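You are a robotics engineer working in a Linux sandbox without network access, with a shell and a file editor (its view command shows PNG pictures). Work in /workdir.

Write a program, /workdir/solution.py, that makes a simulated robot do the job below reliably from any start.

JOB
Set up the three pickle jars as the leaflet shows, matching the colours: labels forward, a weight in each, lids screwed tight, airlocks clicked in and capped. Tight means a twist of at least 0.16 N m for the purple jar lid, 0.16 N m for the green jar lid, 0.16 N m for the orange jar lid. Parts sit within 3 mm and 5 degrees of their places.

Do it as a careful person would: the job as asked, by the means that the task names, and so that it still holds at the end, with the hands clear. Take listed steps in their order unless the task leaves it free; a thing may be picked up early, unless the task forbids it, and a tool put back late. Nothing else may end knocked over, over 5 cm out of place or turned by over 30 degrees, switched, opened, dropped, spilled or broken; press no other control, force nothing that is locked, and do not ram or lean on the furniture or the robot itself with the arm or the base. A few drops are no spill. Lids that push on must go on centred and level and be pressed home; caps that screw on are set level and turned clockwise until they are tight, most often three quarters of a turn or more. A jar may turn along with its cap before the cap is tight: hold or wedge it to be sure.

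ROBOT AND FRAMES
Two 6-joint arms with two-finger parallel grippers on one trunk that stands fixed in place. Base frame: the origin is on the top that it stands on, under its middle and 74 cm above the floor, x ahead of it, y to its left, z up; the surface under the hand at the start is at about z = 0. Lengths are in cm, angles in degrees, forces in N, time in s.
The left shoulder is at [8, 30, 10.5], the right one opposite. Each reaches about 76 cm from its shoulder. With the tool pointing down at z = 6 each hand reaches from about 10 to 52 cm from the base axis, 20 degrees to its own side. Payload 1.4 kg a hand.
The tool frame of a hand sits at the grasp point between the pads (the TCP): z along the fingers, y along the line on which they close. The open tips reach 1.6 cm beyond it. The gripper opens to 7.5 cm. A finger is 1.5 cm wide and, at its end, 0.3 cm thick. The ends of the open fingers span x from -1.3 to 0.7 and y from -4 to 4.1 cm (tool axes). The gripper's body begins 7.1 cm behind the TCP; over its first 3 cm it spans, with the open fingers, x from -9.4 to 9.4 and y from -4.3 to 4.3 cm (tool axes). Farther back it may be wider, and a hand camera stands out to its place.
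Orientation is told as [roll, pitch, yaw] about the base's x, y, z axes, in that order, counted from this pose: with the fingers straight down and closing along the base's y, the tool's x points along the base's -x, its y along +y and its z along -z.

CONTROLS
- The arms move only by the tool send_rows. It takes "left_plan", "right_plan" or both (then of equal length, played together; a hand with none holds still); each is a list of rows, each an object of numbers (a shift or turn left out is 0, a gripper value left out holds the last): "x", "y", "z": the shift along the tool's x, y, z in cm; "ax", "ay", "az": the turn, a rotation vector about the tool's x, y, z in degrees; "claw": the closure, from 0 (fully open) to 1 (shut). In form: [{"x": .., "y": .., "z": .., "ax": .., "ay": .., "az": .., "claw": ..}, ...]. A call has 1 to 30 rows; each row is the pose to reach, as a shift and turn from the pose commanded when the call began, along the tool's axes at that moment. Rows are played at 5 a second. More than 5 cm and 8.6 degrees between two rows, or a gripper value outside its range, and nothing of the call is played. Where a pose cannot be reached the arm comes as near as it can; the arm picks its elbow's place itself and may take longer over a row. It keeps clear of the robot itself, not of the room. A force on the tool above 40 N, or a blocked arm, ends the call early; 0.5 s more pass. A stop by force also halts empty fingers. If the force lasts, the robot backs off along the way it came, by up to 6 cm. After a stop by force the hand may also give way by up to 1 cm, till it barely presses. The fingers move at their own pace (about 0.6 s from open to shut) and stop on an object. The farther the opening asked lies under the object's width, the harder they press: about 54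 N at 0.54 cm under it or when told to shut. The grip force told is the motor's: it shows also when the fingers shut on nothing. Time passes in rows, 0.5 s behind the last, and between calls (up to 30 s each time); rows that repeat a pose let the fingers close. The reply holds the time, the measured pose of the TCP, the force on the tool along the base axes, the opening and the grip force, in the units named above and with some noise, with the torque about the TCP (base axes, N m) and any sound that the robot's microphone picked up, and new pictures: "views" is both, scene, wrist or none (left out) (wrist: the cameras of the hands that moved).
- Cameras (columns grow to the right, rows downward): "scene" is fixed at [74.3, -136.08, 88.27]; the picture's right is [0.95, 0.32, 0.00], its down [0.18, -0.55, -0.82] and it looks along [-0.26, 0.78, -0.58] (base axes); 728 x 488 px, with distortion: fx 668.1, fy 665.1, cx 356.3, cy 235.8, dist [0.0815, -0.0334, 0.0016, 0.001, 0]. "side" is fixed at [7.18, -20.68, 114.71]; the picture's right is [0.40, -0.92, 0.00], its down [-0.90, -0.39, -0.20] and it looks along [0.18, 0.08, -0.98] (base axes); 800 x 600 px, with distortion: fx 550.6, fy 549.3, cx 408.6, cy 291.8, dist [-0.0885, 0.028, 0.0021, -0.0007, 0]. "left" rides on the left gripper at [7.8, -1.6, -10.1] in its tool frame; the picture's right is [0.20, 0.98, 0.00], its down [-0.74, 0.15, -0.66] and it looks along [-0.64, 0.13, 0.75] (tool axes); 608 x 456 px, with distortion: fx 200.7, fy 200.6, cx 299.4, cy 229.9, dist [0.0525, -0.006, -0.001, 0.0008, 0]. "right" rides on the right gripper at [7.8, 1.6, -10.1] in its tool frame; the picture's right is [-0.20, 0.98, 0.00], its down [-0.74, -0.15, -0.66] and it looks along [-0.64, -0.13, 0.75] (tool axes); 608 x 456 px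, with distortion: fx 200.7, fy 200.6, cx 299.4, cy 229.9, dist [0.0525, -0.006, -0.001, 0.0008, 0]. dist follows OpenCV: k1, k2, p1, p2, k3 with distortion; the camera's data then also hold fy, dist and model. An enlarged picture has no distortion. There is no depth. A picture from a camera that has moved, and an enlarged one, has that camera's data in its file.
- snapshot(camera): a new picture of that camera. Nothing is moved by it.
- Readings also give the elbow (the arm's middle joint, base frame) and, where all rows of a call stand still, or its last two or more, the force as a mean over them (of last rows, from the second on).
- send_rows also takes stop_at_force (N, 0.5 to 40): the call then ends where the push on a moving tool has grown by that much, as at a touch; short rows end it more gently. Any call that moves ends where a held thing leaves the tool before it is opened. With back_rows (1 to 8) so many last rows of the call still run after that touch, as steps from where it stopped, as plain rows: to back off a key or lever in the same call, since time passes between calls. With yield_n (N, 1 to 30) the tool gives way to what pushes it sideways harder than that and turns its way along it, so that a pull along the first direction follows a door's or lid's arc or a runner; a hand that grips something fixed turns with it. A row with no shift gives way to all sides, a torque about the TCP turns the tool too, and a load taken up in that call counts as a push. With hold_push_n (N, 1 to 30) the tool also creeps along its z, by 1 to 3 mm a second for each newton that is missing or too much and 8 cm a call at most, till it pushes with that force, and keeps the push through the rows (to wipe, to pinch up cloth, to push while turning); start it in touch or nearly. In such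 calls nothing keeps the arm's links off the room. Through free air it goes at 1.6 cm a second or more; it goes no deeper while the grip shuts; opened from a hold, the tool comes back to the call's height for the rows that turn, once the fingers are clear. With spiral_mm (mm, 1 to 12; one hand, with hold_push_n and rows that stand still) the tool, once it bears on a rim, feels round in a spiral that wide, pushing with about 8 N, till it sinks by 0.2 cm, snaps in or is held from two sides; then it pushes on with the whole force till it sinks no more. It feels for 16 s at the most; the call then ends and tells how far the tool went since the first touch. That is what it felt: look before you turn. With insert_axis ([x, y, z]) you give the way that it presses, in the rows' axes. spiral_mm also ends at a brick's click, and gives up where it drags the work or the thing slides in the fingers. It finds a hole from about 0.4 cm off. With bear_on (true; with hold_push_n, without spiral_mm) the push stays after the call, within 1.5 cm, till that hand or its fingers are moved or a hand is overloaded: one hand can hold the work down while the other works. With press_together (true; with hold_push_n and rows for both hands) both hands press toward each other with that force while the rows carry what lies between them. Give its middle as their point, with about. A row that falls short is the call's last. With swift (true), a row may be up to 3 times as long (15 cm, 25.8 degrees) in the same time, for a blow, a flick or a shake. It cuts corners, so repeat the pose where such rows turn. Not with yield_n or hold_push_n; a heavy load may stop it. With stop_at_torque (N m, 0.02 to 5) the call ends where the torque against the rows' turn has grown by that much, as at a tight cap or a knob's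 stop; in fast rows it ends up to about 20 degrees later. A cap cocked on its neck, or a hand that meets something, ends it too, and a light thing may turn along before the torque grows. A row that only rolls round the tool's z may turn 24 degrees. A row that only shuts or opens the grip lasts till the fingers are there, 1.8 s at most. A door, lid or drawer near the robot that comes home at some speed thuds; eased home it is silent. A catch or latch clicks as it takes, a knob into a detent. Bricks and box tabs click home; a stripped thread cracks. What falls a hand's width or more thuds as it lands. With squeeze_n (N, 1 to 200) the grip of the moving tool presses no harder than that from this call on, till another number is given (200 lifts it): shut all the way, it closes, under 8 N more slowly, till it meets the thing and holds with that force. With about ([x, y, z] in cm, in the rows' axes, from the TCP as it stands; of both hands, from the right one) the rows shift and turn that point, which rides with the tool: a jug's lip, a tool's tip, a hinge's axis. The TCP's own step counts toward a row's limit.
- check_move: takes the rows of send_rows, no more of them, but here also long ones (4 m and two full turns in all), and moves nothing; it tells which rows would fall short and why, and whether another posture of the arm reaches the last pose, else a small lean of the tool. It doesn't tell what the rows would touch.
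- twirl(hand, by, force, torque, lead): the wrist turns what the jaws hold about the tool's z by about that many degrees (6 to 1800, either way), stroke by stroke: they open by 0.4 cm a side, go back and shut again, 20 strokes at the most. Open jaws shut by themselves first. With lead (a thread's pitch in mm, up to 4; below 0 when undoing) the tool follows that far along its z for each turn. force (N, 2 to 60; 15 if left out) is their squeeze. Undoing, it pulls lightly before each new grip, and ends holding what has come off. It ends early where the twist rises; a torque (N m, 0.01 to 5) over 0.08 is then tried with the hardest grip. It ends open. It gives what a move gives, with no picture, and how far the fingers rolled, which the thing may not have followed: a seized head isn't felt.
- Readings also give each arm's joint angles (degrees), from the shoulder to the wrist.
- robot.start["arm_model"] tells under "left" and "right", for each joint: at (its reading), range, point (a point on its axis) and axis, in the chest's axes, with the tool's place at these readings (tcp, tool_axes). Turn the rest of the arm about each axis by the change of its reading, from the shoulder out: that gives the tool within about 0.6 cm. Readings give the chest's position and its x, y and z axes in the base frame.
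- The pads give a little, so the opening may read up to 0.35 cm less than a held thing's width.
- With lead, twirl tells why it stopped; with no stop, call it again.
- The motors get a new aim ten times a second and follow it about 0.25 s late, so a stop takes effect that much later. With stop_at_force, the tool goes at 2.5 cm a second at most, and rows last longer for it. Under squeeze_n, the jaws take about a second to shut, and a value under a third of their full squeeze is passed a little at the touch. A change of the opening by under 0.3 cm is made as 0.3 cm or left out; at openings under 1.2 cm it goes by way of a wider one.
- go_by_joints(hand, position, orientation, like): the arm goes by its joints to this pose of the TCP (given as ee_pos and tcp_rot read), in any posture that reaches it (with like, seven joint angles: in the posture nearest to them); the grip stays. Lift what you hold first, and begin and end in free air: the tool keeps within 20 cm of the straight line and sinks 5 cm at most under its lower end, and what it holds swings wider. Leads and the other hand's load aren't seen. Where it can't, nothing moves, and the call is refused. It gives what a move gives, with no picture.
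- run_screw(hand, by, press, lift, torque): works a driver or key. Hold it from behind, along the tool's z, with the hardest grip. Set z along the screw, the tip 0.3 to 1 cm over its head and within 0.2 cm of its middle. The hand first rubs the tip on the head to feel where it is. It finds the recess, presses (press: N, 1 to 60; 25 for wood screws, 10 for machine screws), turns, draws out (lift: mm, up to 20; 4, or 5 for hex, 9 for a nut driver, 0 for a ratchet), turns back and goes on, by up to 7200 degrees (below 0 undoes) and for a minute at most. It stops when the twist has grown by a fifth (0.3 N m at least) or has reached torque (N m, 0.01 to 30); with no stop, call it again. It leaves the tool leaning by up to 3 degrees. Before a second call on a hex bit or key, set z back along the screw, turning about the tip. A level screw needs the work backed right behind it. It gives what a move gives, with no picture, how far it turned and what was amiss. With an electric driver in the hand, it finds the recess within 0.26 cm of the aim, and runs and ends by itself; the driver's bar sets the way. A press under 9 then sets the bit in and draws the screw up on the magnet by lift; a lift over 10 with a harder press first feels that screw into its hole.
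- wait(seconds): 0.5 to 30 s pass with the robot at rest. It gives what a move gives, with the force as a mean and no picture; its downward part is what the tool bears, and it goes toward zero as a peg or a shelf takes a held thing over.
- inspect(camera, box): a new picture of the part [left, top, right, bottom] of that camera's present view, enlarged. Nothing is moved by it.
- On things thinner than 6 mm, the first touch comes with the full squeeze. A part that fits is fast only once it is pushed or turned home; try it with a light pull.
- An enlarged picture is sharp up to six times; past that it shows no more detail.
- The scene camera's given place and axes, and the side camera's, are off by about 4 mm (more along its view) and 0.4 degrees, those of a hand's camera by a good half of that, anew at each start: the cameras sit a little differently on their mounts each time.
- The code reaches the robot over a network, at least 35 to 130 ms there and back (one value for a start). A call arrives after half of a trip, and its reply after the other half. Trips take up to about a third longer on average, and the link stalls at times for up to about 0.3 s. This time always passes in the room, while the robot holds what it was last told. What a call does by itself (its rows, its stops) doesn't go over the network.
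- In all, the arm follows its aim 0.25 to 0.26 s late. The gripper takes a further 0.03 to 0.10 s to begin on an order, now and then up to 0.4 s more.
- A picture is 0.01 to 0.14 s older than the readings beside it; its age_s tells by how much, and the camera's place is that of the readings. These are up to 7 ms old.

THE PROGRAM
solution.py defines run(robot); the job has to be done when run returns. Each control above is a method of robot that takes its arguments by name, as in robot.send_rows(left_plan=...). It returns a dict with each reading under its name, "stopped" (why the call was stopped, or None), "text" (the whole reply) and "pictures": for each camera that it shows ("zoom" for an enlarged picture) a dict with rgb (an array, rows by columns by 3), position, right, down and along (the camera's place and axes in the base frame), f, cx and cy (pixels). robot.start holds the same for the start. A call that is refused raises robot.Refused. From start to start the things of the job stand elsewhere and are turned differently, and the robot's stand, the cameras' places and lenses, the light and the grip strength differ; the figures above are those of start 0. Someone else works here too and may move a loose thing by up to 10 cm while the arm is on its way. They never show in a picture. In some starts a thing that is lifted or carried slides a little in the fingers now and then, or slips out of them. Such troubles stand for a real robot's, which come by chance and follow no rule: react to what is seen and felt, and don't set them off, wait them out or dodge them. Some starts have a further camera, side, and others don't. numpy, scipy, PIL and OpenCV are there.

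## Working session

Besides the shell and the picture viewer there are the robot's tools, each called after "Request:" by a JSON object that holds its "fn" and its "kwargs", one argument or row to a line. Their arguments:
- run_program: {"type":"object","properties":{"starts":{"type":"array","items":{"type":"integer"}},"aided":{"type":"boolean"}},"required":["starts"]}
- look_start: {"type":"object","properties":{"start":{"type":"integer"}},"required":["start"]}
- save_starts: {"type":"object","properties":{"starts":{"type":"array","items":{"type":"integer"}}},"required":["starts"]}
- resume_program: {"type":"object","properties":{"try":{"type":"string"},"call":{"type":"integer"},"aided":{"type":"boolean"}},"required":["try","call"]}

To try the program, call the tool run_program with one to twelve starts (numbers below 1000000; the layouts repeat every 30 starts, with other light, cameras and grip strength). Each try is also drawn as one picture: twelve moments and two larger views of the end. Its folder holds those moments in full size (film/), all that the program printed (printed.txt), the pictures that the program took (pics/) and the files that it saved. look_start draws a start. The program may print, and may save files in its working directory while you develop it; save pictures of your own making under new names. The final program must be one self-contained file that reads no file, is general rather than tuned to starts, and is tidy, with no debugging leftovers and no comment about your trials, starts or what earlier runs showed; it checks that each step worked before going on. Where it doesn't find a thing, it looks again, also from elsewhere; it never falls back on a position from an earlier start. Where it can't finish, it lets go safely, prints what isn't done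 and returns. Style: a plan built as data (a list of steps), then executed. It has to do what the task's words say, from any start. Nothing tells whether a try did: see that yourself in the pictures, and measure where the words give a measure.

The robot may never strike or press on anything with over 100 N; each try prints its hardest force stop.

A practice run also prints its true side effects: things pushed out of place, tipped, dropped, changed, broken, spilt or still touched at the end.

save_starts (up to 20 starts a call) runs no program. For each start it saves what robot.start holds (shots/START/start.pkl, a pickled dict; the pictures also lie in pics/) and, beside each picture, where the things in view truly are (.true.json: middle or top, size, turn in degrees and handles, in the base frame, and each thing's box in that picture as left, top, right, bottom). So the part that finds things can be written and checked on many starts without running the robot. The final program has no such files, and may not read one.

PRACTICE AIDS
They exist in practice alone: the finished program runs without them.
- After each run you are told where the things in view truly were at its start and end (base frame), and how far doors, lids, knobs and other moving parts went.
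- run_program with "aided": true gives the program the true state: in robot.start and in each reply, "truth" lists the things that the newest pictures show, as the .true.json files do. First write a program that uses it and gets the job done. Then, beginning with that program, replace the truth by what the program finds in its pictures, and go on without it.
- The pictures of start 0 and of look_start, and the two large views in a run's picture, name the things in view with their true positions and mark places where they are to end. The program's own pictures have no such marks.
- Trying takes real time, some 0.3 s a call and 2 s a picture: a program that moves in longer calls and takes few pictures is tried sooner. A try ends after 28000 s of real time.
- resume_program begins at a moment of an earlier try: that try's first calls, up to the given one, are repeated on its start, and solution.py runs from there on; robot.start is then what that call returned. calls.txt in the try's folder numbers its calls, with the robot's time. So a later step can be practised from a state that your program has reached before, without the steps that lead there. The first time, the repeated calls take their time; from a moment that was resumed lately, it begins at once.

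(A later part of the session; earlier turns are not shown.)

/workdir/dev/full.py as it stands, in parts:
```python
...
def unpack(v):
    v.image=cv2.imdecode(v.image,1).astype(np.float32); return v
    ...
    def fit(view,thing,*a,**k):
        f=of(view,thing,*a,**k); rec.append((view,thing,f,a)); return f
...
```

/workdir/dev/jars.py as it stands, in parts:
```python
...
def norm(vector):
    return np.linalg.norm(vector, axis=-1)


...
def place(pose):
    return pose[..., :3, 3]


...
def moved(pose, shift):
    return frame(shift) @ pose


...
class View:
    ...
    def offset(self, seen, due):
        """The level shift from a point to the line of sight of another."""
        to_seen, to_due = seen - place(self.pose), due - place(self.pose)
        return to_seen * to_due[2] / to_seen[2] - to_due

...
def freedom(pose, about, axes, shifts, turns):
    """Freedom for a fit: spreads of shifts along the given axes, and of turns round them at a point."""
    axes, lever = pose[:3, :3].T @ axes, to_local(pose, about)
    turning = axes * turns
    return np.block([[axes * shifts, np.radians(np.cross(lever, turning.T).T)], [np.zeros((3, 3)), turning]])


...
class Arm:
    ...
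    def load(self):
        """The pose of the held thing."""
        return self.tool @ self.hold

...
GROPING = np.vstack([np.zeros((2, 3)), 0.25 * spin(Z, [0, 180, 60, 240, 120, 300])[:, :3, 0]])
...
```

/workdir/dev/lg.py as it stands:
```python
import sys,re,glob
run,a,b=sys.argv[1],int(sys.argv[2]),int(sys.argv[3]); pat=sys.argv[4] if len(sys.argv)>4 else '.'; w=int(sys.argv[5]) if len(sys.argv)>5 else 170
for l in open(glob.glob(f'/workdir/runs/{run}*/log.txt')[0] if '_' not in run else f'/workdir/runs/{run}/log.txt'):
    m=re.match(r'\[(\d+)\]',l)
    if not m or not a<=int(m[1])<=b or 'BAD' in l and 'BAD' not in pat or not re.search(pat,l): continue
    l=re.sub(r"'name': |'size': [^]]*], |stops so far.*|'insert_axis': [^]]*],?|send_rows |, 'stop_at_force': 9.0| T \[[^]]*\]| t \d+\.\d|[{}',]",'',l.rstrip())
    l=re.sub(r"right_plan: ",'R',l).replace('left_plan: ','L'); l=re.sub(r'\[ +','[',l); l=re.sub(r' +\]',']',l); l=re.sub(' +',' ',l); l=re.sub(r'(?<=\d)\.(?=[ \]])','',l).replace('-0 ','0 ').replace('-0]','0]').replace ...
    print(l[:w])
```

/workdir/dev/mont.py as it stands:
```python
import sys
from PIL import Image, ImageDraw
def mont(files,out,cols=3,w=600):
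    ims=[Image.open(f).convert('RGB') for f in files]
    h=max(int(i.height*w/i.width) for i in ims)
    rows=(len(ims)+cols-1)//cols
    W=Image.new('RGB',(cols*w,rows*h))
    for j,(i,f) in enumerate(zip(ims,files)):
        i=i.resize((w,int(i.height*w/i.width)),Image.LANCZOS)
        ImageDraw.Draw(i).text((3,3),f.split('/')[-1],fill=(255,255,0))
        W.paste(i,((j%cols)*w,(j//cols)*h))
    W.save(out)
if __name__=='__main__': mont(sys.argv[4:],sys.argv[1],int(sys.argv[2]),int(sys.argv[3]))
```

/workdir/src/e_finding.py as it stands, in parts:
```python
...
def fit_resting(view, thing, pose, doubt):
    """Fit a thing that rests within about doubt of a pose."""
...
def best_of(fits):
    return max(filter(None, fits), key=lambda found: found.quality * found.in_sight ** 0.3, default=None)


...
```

```bash
cd /workdir/dev; python lg.py 043_start71 1165 1200 . 170; cat > wdrift.py <<'EOF'
import re,glob,sys,numpy as np,collections
stat=collections.defaultdict(list)
for f in sorted(glob.glob('/workdir/runs/04[013]_*/log.txt')):
    step=None; steps=[]; ev=[]
    for l in open(f):
        m=re.match(r'\[(\d+)\] == (put_in (?:lid|cap)|turn_lid|click_airlock) (\w+)',l)
        if m: steps.append((int(m[1]),m[2],m[3]))
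        m=re.match(r'\[(\d+)\]\s+~ pickle weight (\[.*?\]) -> (\[.*?\])',l)
        if m:
            a,b=np.array(eval(m[2])),np.array(eval(m[3]))
            if a[2]==b[2]==8.4 and steps and np.linalg.norm(a-b)>0.15: print(f.split('/')[3],m[1],steps[-2:],(b-a).round(1))
EOF
python wdrift.py
```

```text
[1165] R1 pos [44.24 -2.52 16.16] F [-1.1 -2.2 0.5] w 2.9 35.1
[1166] held green airlock ok q 0.49 vis 0.74 moved [0 0 0 -0.2 -0.3 0] at [45.25 -1.77 14.89] lean 0.3 err [0.45 0.23 -0.21] tilt 0 yaw -153.0 26 right
[1167] R1 pos [44.37 -2.55 16.2] F [-0.1 -0.6 0.7] w 2.9 35.5
[1168] R1 pos [44.37 -2.52 16.01] F [-0.2 0.7 1.6] w 2.9 34.9
[1169] R1 pos [44.24 -2.45 15.92] F [0.5 0.1 0.7] w 2.9 36.0
[1170] R2 pos [44.37 -2.52 15.23] F [-0.3 -0.6 0.7] w 2.9 35.5
[1171] R1 pos [44.42 -2.53 15.11] F [0.8 0.7 0.6] w 2.9 35.8
[1171] SINK green airlock True [0.14 -0.03 0.25]
[1172] R3 squeeze_n: 1 pos [44.4 -2.46 15.03] F [-0.06 -0.18 0.84] w 2.96 6.1
[1173] R2 pos [44.33 -2.39 15.03] F [-0.82 -0.61 0.01] w 4.55 0.2
[1174] R5 pos [44.38 -2.38 19.36] F [0.4 0.8 -1.2] w 4.55 0.2
[1175] ~ green airlock [44.8 -2.0 15.1] -> [45.0 -2.0 13.8] yaw -153.0 -153.0 tilt 0
[1175] m green airlock ok q 0.53 vis 1.00 moved [-0.2 -0.2 -0.1 0.8 -0.6 3.7] at [45.28 -1.69 13.68] lean 1.0 err [0.28 0.31 -0.12] tilt 0 yaw -153.0 53 right
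[1176] R21 pos [42.62 -3.3 20.05] F [3.6 1.2 1.6] w 4.55 0.1
[1177] m green airlock ok q 0.53 vis 1.00 moved [-0.1 0.1 0 -0.1 0.5 1] at [45.13 -1.99 13.78] lean 0.5 err [0.13 0.01 -0.02] tilt 0 yaw -153.0 -170 right
[1178] R7 pos [44.24 -2.31 17.19] F [1.1 1.4 0.8] w 4.55 0.1
[1179] R1 pos [44.38 -2.23 17.28] F [-2.6 -2.4 -1.1] w 4.55 0.1
[1180] R1 pos [44.28 -2.36 16.82] F [2.3 2.4 1.3] w 4.55 0.0
[1181] R1 pos [44.29 -2.36 16.81] F [0.0 -0.5 -1.3] w 4.55 0.0
[1182] R1 pos [44.28 -2.32 16.98] F [1.4 0.6 1.1] w 4.55 0.0
[1183] R5 squeeze_n: 6.0 pos [44.35 -2.35 17.1] F [-0.76 -0.71 -0.22] w 2.96 6.3
[1184] R3 squeeze_n: 200 pos [44.36 -2.36 17.1] F [-0.05 -0.64 0.2] w 2.93 57.1
[1185] R3 pos [44.29 -2.39 16.93] F [-1.6 -1.25 0.18] w 2.93 56.3
[1186] R3 pos [44.31 -2.48 16.86] F [2.73 1.48 6.52] w 2.93 56.5
[1187] R3 pos [44.26 -2.47 16.81] F [-1.04 -1.2 3.05] w 2.93 56.3
[1188] R3 pos [44.15 -2.45 16.73] F [0.43 0.41 6.98] w 2.93 56.5
[1189] R3 pos [44.19 -2.62 16.61] F [1.43 1.1 11.12] w 2.93 56.4
[1190] R3 pos [44.11 -2.57 16.58] F [0.93 0.42 11.16] w 2.93 56.0
[1191] R3 pos [44.07 -2.58 16.48] F [1.52 0.82 14.46] w 2.93 55.8
[1192] R3 pos [44.14 -2.71 16.44] F [1.02 0.6 15.16] w 2.9 56.0
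[1193] R3 pos [43.97 -2.67 16.29] F [2.92 1.51 17.35] w 2.9 55.7
[1194] R3 pos [44.02 -2.76 16.18] F [1.86 1.41 17.75] w 2.9 55.6
[1195] R3 pos [43.96 -2.79 16.09] F [3.66 2.48 20.67] w 2.9 55.1 heard: snap
[1196] R23 pos [44.21 -2.48 16.88] F [-1.9 -1.7 -0.3] w 2.9 54.2
[1197] R3 squeeze_n: 1 pos [44.22 -2.4 16.88] F [-0.17 -0.31 0.33] w 2.93 5.7
[1198] R2 pos [44.22 -2.42 16.89] F [2.75 1.53 0.91] w 4.55 0.1
[1199] R3 pos [44.33 -2.39 20.18] F [-2.5 -2.4 -2.7] w 4.55 0.1
[1199] CHECKPOINT 16_1199
[1199] cpu 380
[1199] == click_airlock orange
[1199] == put_in airlock orange
[1200] ~ pickle weight [45.0 -2.2 8.4] -> [45.2 -2.3 8.4] yaw -158.0 -158.0 tilt 0
[1200] ~ green airlock [45.0 -2.0 13.8] -> [45.0 -2.0 13.7] yaw -153.0 -154.0 tilt 0
040_start68 673 [(604, 'put_in lid', 'purple')] [-0.4  0.3  0. ]
040_start68 908 [(604, 'put_in lid', 'purple'), (875, 'put_in lid', 'purple')] [ 0.7 -0.2  0. ]
040_start68 1238 [(1086, 'turn_lid', 'orange'), (1146, 'turn_lid', 'purple')] [-0.2 -0.2  0. ]
041_start62 526 [(461, 'put_in lid', 'orange')] [0.  0.2 0. ]
041_start74 493 [(408, 'put_in lid', 'purple'), (439, 'turn_lid', 'purple')] [0.2 0.1 0. ]
041_start74 532 [(439, 'turn_lid', 'purple'), (494, 'put_in lid', 'green')] [ 0.  -0.4  0. ]
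041_start74 775 [(619, 'turn_lid', 'orange'), (688, 'turn_lid', 'green')] [0.1 0.4 0. ]
041_start74 788 [(619, 'turn_lid', 'orange'), (688, 'turn_lid', 'green')] [-0.2 -0.1  0. ]
041_start80 733 [(638, 'put_in lid', 'green'), (675, 'turn_lid', 'green')] [0.  0.2 0. ]
043_start109 663 [(576, 'turn_lid', 'orange'), (632, 'put_in lid', 'purple')] [0.  0.2 0. ]
043_start71 1200 [(1141, 'click_airlock', 'green'), (1199, 'click_airlock', 'orange')] [ 0.2 -0.1  0. ]
043_start91 500 [(406, 'put_in lid', 'orange'), (439, 'turn_lid', 'orange')] [0.2 0.  0. ]
043_start93 877 [(784, 'put_in lid', 'purple'), (822, 'turn_lid', 'purple')] [0.  0.2 0. ]
```

```bash
cd /workdir/dev; python lg.py 043_start93 385 425 . 200; python lg.py 043_start93 486 496 . 200
```

```text
[385] held weight ok q 0.72 vis 0.66 moved [0 0 0 0.1 0.1 -0.1] at [47.46 -30.58 12.13] lean 0.1 err [0.16 -0.18 -0.17] tilt 2 yaw -10.0 -5 right
[386] R1 pos [46.92 -30.54 13.26] F [1.1 0.3 -0.5] w 1.46 30.8
[387] R1 pos [47.02 -30.54 13.27] F [2.1 0.3 0.1] w 1.46 31.0
[388] R3 squeeze_n: 6.0 pos [46.98 -30.5 13.22] F [2.72 0.32 0.78] w 1.48 8.4
[389] R6 pos [47.11 -30.57 10.45] F [1.0 -0.2 0.9] w 1.48 7.9
[390] R1 pos [47.14 -30.62 10.36] F [-4.4 0.1 -1.8] w 1.48 8.5
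[391] R1 pos [47.14 -30.62 10.37] F [1.2 -0.3 0.3] w 1.48 8.0
[392] R1 pos [47.01 -30.62 10.24] F [1.2 1.2 0.2] w 1.48 8.4
[393] R6 hold_push_n: 1.5 pos [46.9 -30.62 9.86] F [1.69 0.07 0.99] w 1.48 8.0
[393] SINK weight True [-0.15 -0.07 -0.1]
[394] R3 squeeze_n: 1 pos [47.06 -30.62 9.87] F [-0.01 0.14 0.35] w 1.51 5.1
[395] R2 pos [47.08 -30.55 9.91] F [0.2 0.08 0.31] w 2.21 0.1
[396] R5 pos [47.17 -30.57 14.33] F [-0.7 0.0 -0.4] w 2.21 0.1
[397] ~ pickle weight [47.3 -30.4 12.3] -> [47.3 -30.6 8.4] yaw -10.0 -9.0 tilt 0
[397] m weight ok q 0.62 vis 1.00 moved [0.1 -0.2 -0.2 -0.5 0.2 0] at [47.38 -30.72 8.27] lean 0.5 err [0.08 -0.12 -0.13] tilt 0 yaw -9.0 -45 right
[398] R3 pos [45.46 -30.57 13.39] F [2.1 0.4 1.1] w 2.21 0.2
[399] m weight NO q 0.50 vis 1.00 moved [-0.1 0 0.6 1.6 -0.7 0] at [47.31 -30.55 8.99] lean 1.8 err [0.01 0.05 0.59] tilt 0 yaw -9.0 -45 right
[400] m weight ok q 0.63 vis 1.00 moved [0 0 -0.1 -0.5 0 0] at [47.42 -30.53 8.33] lean 0.5 err [0.12 0.07 -0.07] tilt 0 yaw -9.0 -45 right
[400] !! put_weight_in the weight cannot be made out from this side
[400] == recover
[401] wait seconds: 0.5 pos [45.44 -30.55 13.36] F [2.2 -0.43 1.05] w 2.21 0.1
[402] wait seconds: 0.5 pos [45.44 -30.55 13.36] F [2.35 0.15 0.7] w 2.21 0.0
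[402] == search
[402] == set_upright
[402] == put_weight_in orange
[402] == put_in weight orange
[403] R15 pos [46.11 -29.23 13.57] F [2.8 0.6 1.5] w 2.21 0.0
[404] m weight ok q 0.64 vis 1.00 moved [1 -0.4 -0.9 1.6 3.7 0] at [47.92 -31.62 7.53] lean 4.0 err [0.62 -1.02 -0.87] tilt 0 yaw -9.0 -45 right
[405] OFF [0.25 -0.58] true [0 -0.2]
[406] sight_rack rack ok q 0.90 vis 0.21 moved [-0.2 0 0 -0.1 0.2 0] at [40.21 -23.35 1.22] lean 0.2 right
[407] R6 pos [47.27 -31.0 12.01] F [-2.2 1.1 0.1] w 2.21 0.0
[408] R1 pos [47.44 -31.14 11.87] F [1.2 0.8 0.4] w 2.21 0.1
[409] R3 pos [47.45 -31.13 11.45] F [-0.3 0.6 2.3] w 2.21 0.2 STOP stopped in row 3 (right hand): the force on the tool changed by as much as was asked; the commanded pose now lies on the rows line as
[410] R2 pos [47.45 -31.13 11.44] F [-0.7 -0.3 3.2] w 2.21 0.0 STOP stopped in row 2 (right hand): the force on the tool changed by as much as was asked; the commanded pose now lies on the rows line a
[411] R2 pos [47.46 -31.14 11.45] F [-1.1 1.6 3.4] w 2.21 0.0 STOP stopped in row 2 (right hand): the force on the tool changed by as much as was asked; the commanded pose now lies on the rows line as
[411] !! put_weight_in the right hand is held back
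[411] == recover
[412] wait seconds: 0.5 pos [47.5 -31.12 11.45] F [-2.54 0.3 0.05] w 2.21 0.0
[413] wait seconds: 0.5 pos [47.5 -31.12 11.45] F [-2.57 0.48 -0.66] w 2.21 0.0
[414] R2 pos [47.6 -31.16 13.18] F [-4.8 0.0 -1.5] w 2.21 0.1
[414] == search
[414] == set_upright
[414] == put_weight_in orange
[414] == put_in weight orange
[415] R2 pos [46.22 -29.17 13.33] F [2.5 0.4 0.8] w 2.21 0.0
[416] m weight ok q 0.63 vis 1.00 moved [1 -0.3 -0.9 1.5 3.7 0] at [47.95 -31.61 7.51] lean 4.0 err [0.65 -1.01 -0.89] tilt 0 yaw -9.0 -45 right
[417] OFF [0.25 -0.6] true [0 -0.2]
[418] sight_rack rack ok q 0.92 vis 0.21 moved [-0.1 0 0 0 0.2 0] at [40.25 -23.35 1.22] lean 0.2 right
[419] R6 pos [47.15 -31.02 11.99] F [1.8 0.4 1.5] w 2.21 0.2
[420] R1 pos [47.31 -31.14 11.7] F [-3.2 -0.3 -1.2] w 2.21 0.0
[421] R1 pos [47.5 -31.13 11.81] F [-2.2 -0.4 -0.7] w 2.21 0.1
[422] R2 pos [47.46 -31.16 11.5] F [-3.3 0.6 -2.0] w 2.21 0.1 STOP stopped in row 2 (right hand): the force on the tool changed by as much as was asked; the commanded pose now lies on the rows line as
[423] R2 pos [47.48 -31.16 11.46] F [-2.0 0.0 1.1] w 2.21 0.1 STOP stopped in row 2 (right hand): the force on the tool changed by as much as was asked; the commanded pose now lies on the rows line as
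[424] R2 pos [47.48 -31.16 11.52] F [-2.9 1.1 -1.8] w 2.21 0.0 STOP stopped in row 2 (right hand): the force on the tool changed by as much as was asked; the commanded pose now lies on the rows line a
[424] !! put_weight_in the right hand is held back
[424] == recover
[425] wait seconds: 0.5 pos [47.58 -31.19 11.51] F [-3.21 0.05 -0.99] w 2.21 0.1
[486] R2 pos [47.47 -31.16 11.47] F [-5.2 0.0 -1.8] w 2.21 0.5 STOP stopped in row 2 (right hand): the force on the tool changed by as much as was asked; the commanded pose now lies on the rows line a
[487] R2 pos [47.44 -31.21 11.54] F [-2.5 0.3 -1.2] w 2.21 0.1 STOP stopped in row 2 (right hand): the force on the tool changed by as much as was asked; the commanded pose now lies on the rows line a
[488] R2 pos [47.49 -31.21 11.53] F [-3.4 -0.2 -0.7] w 2.21 0.1 STOP stopped in row 2 (right hand): the force on the tool changed by as much as was asked; the commanded pose now lies on the rows line 
[488] !! put_weight_in the right hand is held back
[488] == recover
[489] wait seconds: 0.5 pos [47.55 -31.18 11.5] F [-3.31 0.04 -1.02] w 2.21 0.2
[490] wait seconds: 0.5 pos [47.56 -31.18 11.5] F [-2.99 -0.16 -0.88] w 2.21 0.0
[491] R2 pos [47.68 -31.18 13.08] F [-2.4 -0.6 -1.2] w 2.21 0.1
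[491] == search
[491] == set_upright
[491] == put_weight_in orange
[491] == put_in weight orange
[492] R2 pos [46.23 -29.17 13.4] F [3.9 0.4 1.3] w 2.21 0.1
[493] m weight ok q 0.63 vis 1.00 moved [1.1 -0.3 -0.9 1.8 3.6 0] at [47.98 -31.62 7.49] lean 4.0 err [0.68 -1.02 -0.91] tilt 0 yaw -9.0 -45 right
[494] OFF [-0.08 -0.09] true [0 -0.2]
[494] CHECKPOINT 06_494
[494] cpu 179
[494] == put_weight_in green
[494] == put_in weight green
[496] == pick weight@[44.65 -55.14 1] Move(right cost 2.8 final to [40.3 -23.38 10.7] tilts [25.01 25])
```

```bash
cd /workdir/dev; python mont.py /tmp/m.png 3 520 ../runs/043_start93/fits/0397_*.jpg ../runs/043_start93/fits/0399_*.jpg ../runs/043_start93/fits/0400_*.jpg ../runs/043_start93/fits/0404_*.jpg ../runs/043_start93/fits/0493_*.jpg ../runs/043_start93/fits/0385_*.jpg
```

```text
(no output)
```

View /tmp/m.png

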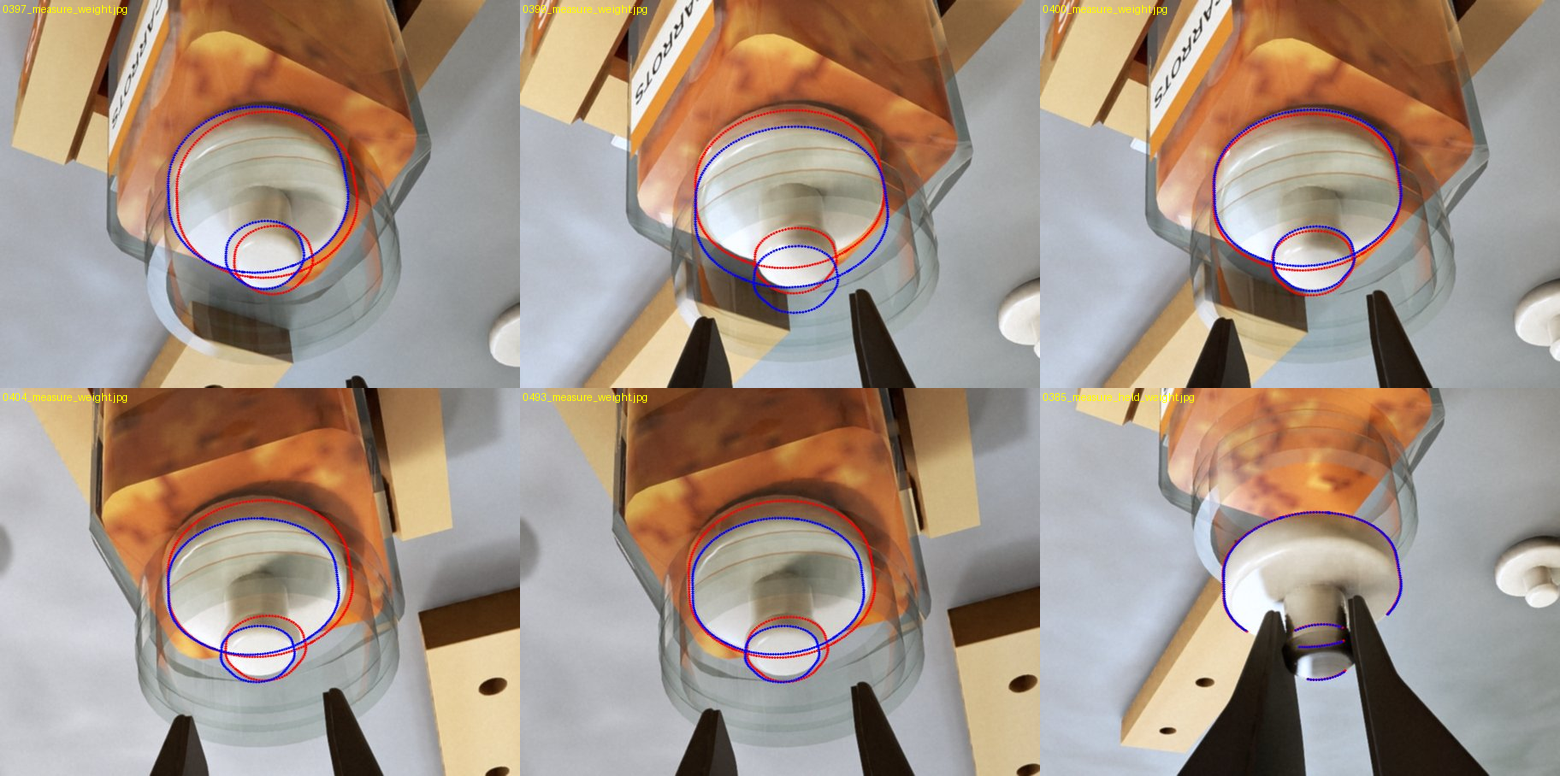

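```bash
cd /workdir/dev; cat > wfit.py <<'EOF'
from full import *
import glob,re
from multiprocessing import Pool
def one(f):
    v,th,start,f0,t=pickle.load(open(f,'rb'))
    if not th.pocket or t is None or abs(t['centre'][2]-8.4)>0.1: return
    v=unpack(v); out=[]
    def plain(): return best_of(fit_resting(v,th,moved(start,s),0.25) for s in GROPING[1:])
    def tight(z): return best_of(fit(v,th,s,freedom(s,place(s),np.eye(3),[0.25,0.25,z],[0.5]*3),(20,10,6,4,3)) for s in moved(start,GROPING[1:]))
    def filt():
        fs=[fit_resting(v,th,moved(start,s),0.25) for s in GROPING[1:]]
        return max(fs,key=lambda f:f.quality-0.01*np.square(f.amounts).sum())
    for g in (plain,filt,lambda:tight(0.1)):
        r=g(); out.append((*(place(r.pose)+[0,0,1.225]-t['centre']),r.quality,norm(r.amounts),*v.offset(place(r.pose)+0.45*Z,np.array(t['centre'])-0.775*Z)[:2]))
    return f,np.array(out)
if __name__=='__main__':
    fs=sorted(glob.glob('/workdir/runs/04[013]_*/fits/*_measure_weight.pkl'))
    with Pool(2) as p: R=[r for r in p.map(one,fs) if r]
    A=np.array([r[1] for r in R]); print(A.shape)
    for k,n in enumerate(('plain','filt','tight')):
        e=norm(A[:,k,:2]); print(n,'xy',np.quantile(e,(.5,.9,.97,1)),'z',np.quantile(abs(A[:,k,2]),(.5,.9,.97,1)),'q',np.quantile(A[:,k,3],(0,.03,.1,.5)),'ray',np.quantile(norm(A[:,k,5:]),(.5,.9,.97,1)))
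    for f,a in R:
        if abs(a[:,2]).max()>0.45 or norm(a[:,5:]-a[0,5:]).max()>0.1: print(f[14:-19],*(x[:5] for x in a))
EOF
OMP_NUM_THREADS=1 python wfit.py
```

```text
(139, 3, 7)
plain xy [0.17 0.34 1.1  1.13] z [0.07 0.17 0.85 0.91] q [0.56 0.58 0.61 0.77] ray [0.15 0.25 0.39 0.41]
filt xy [0.16 0.26 0.36 0.43] z [0.07 0.16 0.18 0.3 ] q [0.56 0.58 0.59 0.77] ray [0.14 0.25 0.39 0.41]
tight xy [0.16 0.26 0.36 0.43] z [0.07 0.15 0.17 0.29] q [0.56 0.58 0.6  0.77] ray [0.14 0.25 0.39 0.41]
043_start93/fits/0404 [ 0.57 -0.92 -0.85  0.63  6.43] [ 0.02  0.01 -0.06  0.6   1.07] [ 0.02  0.01 -0.06  0.6   1.61]
043_start93/fits/0416 [ 0.61 -0.92 -0.88  0.62  5.43] [ 0.06  0.03 -0.08  0.59  0.87] [ 0.06  0.03 -0.08  0.59  1.6 ]
043_start93/fits/0429 [ 0.6  -0.9  -0.81  0.63  6.43] [ 0.07  0.01 -0.06  0.59  0.48] [ 0.06  0.02 -0.05  0.59  1.66]
043_start93/fits/0442 [ 0.6  -0.92 -0.85  0.64  5.76] [ 0.07  0.01 -0.07  0.59  0.92] [ 0.06  0.02 -0.07  0.58  1.38]
043_start93/fits/0455 [ 0.61 -0.92 -0.84  0.64  5.73] [ 0.09 -0.01 -0.08  0.59  0.97] [ 0.09 -0.01 -0.08  0.59  1.54]
043_start93/fits/0467 [ 0.61 -0.91 -0.82  0.63  5.39] [ 0.07  0.01 -0.06  0.59  0.88] [ 0.07  0.01 -0.06  0.6   1.31]
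043_start93/fits/0479 [ 0.63 -0.92 -0.89  0.64  6.2 ] [ 0.09  0.01 -0.11  0.59  1.02] [ 0.09  0.02 -0.1   0.59  1.84]
043_start93/fits/0493 [ 0.64 -0.93 -0.91  0.63  5.54] [ 0.09  0.01 -0.11  0.59  0.54] [ 0.09  0.02 -0.11  0.59  1.66]
```

```bash
cd /workdir/dev; python lg.py 043_start99 150 163 . 140; echo; python lg.py 043_start99 186 195 . 140; echo;  python lg.py 043_start99 736 746 . 140; echo;  python lg.py 043_start99 988 999 . 140
```

```text
[150] m weight NO q 0.00 vis 0.00 moved [0 0 0 0 0 0] at [45.06 -43.08 1.23] lean 0.0 err [0.06 0.02 0.03] tilt 0 yaw -43.0 0 side
[151] m weight ok q 0.83 vis 1.00 moved [0 0 0 0 0 0] at [45.06 -43.08 1.22] lean 0.0 err [0.06 0.02 0.02] tilt 0 yaw -43.0 0 scene
[151] == pick green airlock@[70.6 -52.16 1.71] Move(right cost 15.3 final to [8.65 8 1.48] tilts [51.01 45])
[152] R2 pos [69.91 -53.33 9.59] F [1.12 -0.16 -0.77] w 7.52 0.1
[153] R23 pos [69.09 -52.0 8.49] F [-5.3 1.8 1.1] w 7.52 0.1
[154] R1 pos [69.59 -52.29 8.41] F [-6.7 1.6 0.6] w 7.52 0.1
[155] m green airlock ok q 0.40 vis 1.00 moved [0.2 -0.5 0 -0.8 0.1 -2.7] at [70.95 -52.33 1.93] lean 88.6 err [0.35 -0.63 0.43] tilt 90 yaw
[156] R1 pos [68.87 -52.06 8.04] F [-5.3 2.1 -1.8] w 7.52 0.1
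[157] R2 pos [68.84 -52.05 8.09] F [-5.5 2.0 -0.8] w 7.52 0.1
[158] R2 pos [68.57 -52.03 7.36] F [6.1 -1.4 0.6] w 7.52 0.1
[159] R4 pos [68.86 -52.09 8.35] F [-6.0 2.4 -0.7] w 7.52 0.1
[160] R2 pos [68.89 -52.06 8.26] F [-6.0 1.7 -0.1] w 7.52 0.1
[161] R2 pos [68.72 -52.12 7.54] F [2.8 -0.7 0.5] w 7.52 0.1
[162] R3 pos [68.8 -51.94 7.63] F [6.2 -2.8 -0.8] w 7.52 0.0
[162] !! pick the right hand is held back
[162] !! lay_out the right hand is held back
[162] == recover
[163] wait seconds: 0.5 pos [68.86 -51.92 7.78] F [5.6 -1.55 0.57] w 7.52 0.2

[186] R23 pos [67.93 -51.38 8.42] F [0.7 0.0 1.1] w 7.52 0.1
[187] m green airlock ok q 0.41 vis 1.00 moved [0 -0.4 0 -0.9 0.5 -4.6] at [69.32 -51.62 1.81] lean 88.4 err [0.32 -0.52 0.31] tilt 90 yaw 1
[188] R2 pos [67.21 -51.29 7.81] F [-5.5 1.5 -0.7] w 7.52 0.0
[189] R3 pos [66.91 -51.18 7.51] F [-5.2 1.5 -0.9] w 7.52 0.1
[190] R4 pos [67.14 -51.42 7.9] F [-5.5 2.0 -0.9] w 7.52 0.2
[191] R3 pos [66.73 -51.26 7.24] F [6.2 -0.9 0.8] w 7.52 0.0
[192] R4 pos [67.04 -51.35 7.67] F [5.3 -1.7 0.4] w 7.52 0.0
[193] R3 pos [67.1 -51.37 7.94] F [-1.7 0.3 -1.1] w 7.52 0.0
[194] R3 pos [67.19 -51.4 8.11] F [-2.0 0.7 1.0] w 7.52 0.1
[194] !! pick the right hand is held back
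[194] !! lay_out the right hand is held back
[194] == recover
[195] wait seconds: 0.5 pos [67.19 -51.4 8.11] F [-1.61 0.86 -0.39] w 7.52 0.1

[736] R1 pos [11.82 19.1 7.12] F [-0.6 -2.0 0.0] w 7.44 0.1
[737] m green lid ok q 0.78 vis 1.00 moved [0.4 -0.2 0.7 0 -0.2 0] at [12.47 17.78 1.94] lean 0.1 err [0.27 0.28 0.74] tilt 0 yaw 4.0 120 ri
[738] R2 pos [11.8 19.56 7.82] F [-0.2 -2.9 -0.9] w 7.44 0.1
[739] m green lid ok q 0.77 vis 1.00 moved [0 0 0.7 0 -0.2 0] at [12.46 17.82 1.89] lean 0.4 err [0.26 0.32 0.69] tilt 0 yaw 4.0 120 right
[740] R7 pos [11.66 19.38 4.83] F [0.9 0.0 0.8] w 7.44 0.1 right hand out of reach approached as far as the arm can: row 7 (row 7: the arm w
[741] R1 pos [11.66 19.37 4.82] F [0.3 -0.8 0.4] w 7.44 0.0 right hand out of reach approached as far as the arm can: row 1 (row 1: the arm 
[742] R1 pos [11.66 19.37 4.81] F [-0.9 -0.3 0.4] w 7.44 0.0 right hand out of reach approached as far as the arm can: row 1 (row 1: the arm
[743] R2 pos [11.66 19.37 4.81] F [0.0 -0.3 0.7] w 7.44 0.1 right hand out of reach approached as far as the arm can: row 1 (row 1: the arm 
[744] R2 pos [11.66 19.36 4.8] F [-0.2 -0.3 0.2] w 7.44 0.1 right hand out of reach approached as far as the arm can: row 1 (row 1: the arm 
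[745] R2 pos [11.66 19.36 4.79] F [0.4 -0.5 1.1] w 7.44 0.2 right hand out of reach approached as far as the arm can: row 1 (row 1: the arm 
[745] !! pick the right hand is held back
[745] !! put_in the right hand is held back
[745] !! screw_lid the right hand is held back
[745] == recover
[746] wait seconds: 0.5 pos [11.66 19.36 4.79] F [0.03 -0.44 0.67] w 7.44 0.0

[988] R30 pos [60.92 -25.15 10.22] F [-5.0 0.3 -0.9] w 4.48 0.1
[989] R3 pos [62.93 -27.0 7.65] F [-5.9 0.1 -0.9] w 4.48 0.1
[990] R1 pos [63.47 -27.1 7.71] F [-4.6 0.3 -0.5] w 4.48 0.2
[991] m orange airlock ok q 0.61 vis 1.00 moved [0.1 -0.8 0.1 -0.9 -0.4 -1.8] at [64.99 -26.98 1.76] lean 89.4 err [0.69 -0.48 0.26] tilt 90
[992] R2 pos [63.42 -27.41 7.79] F [-5.4 0.2 -1.5] w 4.48 0.0
[993] R2 pos [62.91 -27.38 7.15] F [6.4 -0.7 -0.1] w 4.48 0.0
[994] R3 pos [63.49 -27.47 7.97] F [-5.2 0.7 -0.7] w 4.48 0.1
[995] R1 pos [62.99 -27.32 7.46] F [5.5 -0.7 0.1] w 4.48 0.0
[996] R3 pos [63.42 -27.36 7.82] F [-3.4 0.3 -1.2] w 4.48 0.2
[997] R2 pos [63.31 -27.3 7.76] F [-1.9 1.0 -0.9] w 4.48 0.1
[998] R2 pos [63.07 -27.33 7.44] F [4.8 0.0 0.2] w 4.48 0.1
[998] !! pick the right hand is held back
[998] !! put_in the right hand is held back
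[998] !! click_airlock the right hand is held back
[998] == recover
[999] wait seconds: 0.5 pos [63.07 -27.33 7.44] F [5.22 -0.45 0.58] w 4.48 0.0
```

```bash
cd /workdir; ls; wc -l src/*; cat dev/build.sh
```

```text
dev
pics
runs
shots
solution.py
src
src_028
src_029
src_031
src_035
src_036
src_038
src_039
src_040
src_041
start0
   180 src/a_geometry.py
   110 src/b_robot.py
   122 src/c_things.py
   301 src/d_vision.py
   163 src/e_finding.py
   197 src/f_arm.py
   324 src/g_planning.py
   212 src/h_bench.py
   302 src/i_finder.py
   225 src/j_handling.py
   417 src/k_job.py
  2553 total
#!/bin/bash
cd /workdir/src; cat [a-z]_*.py > /workdir/dev/jars.py
```

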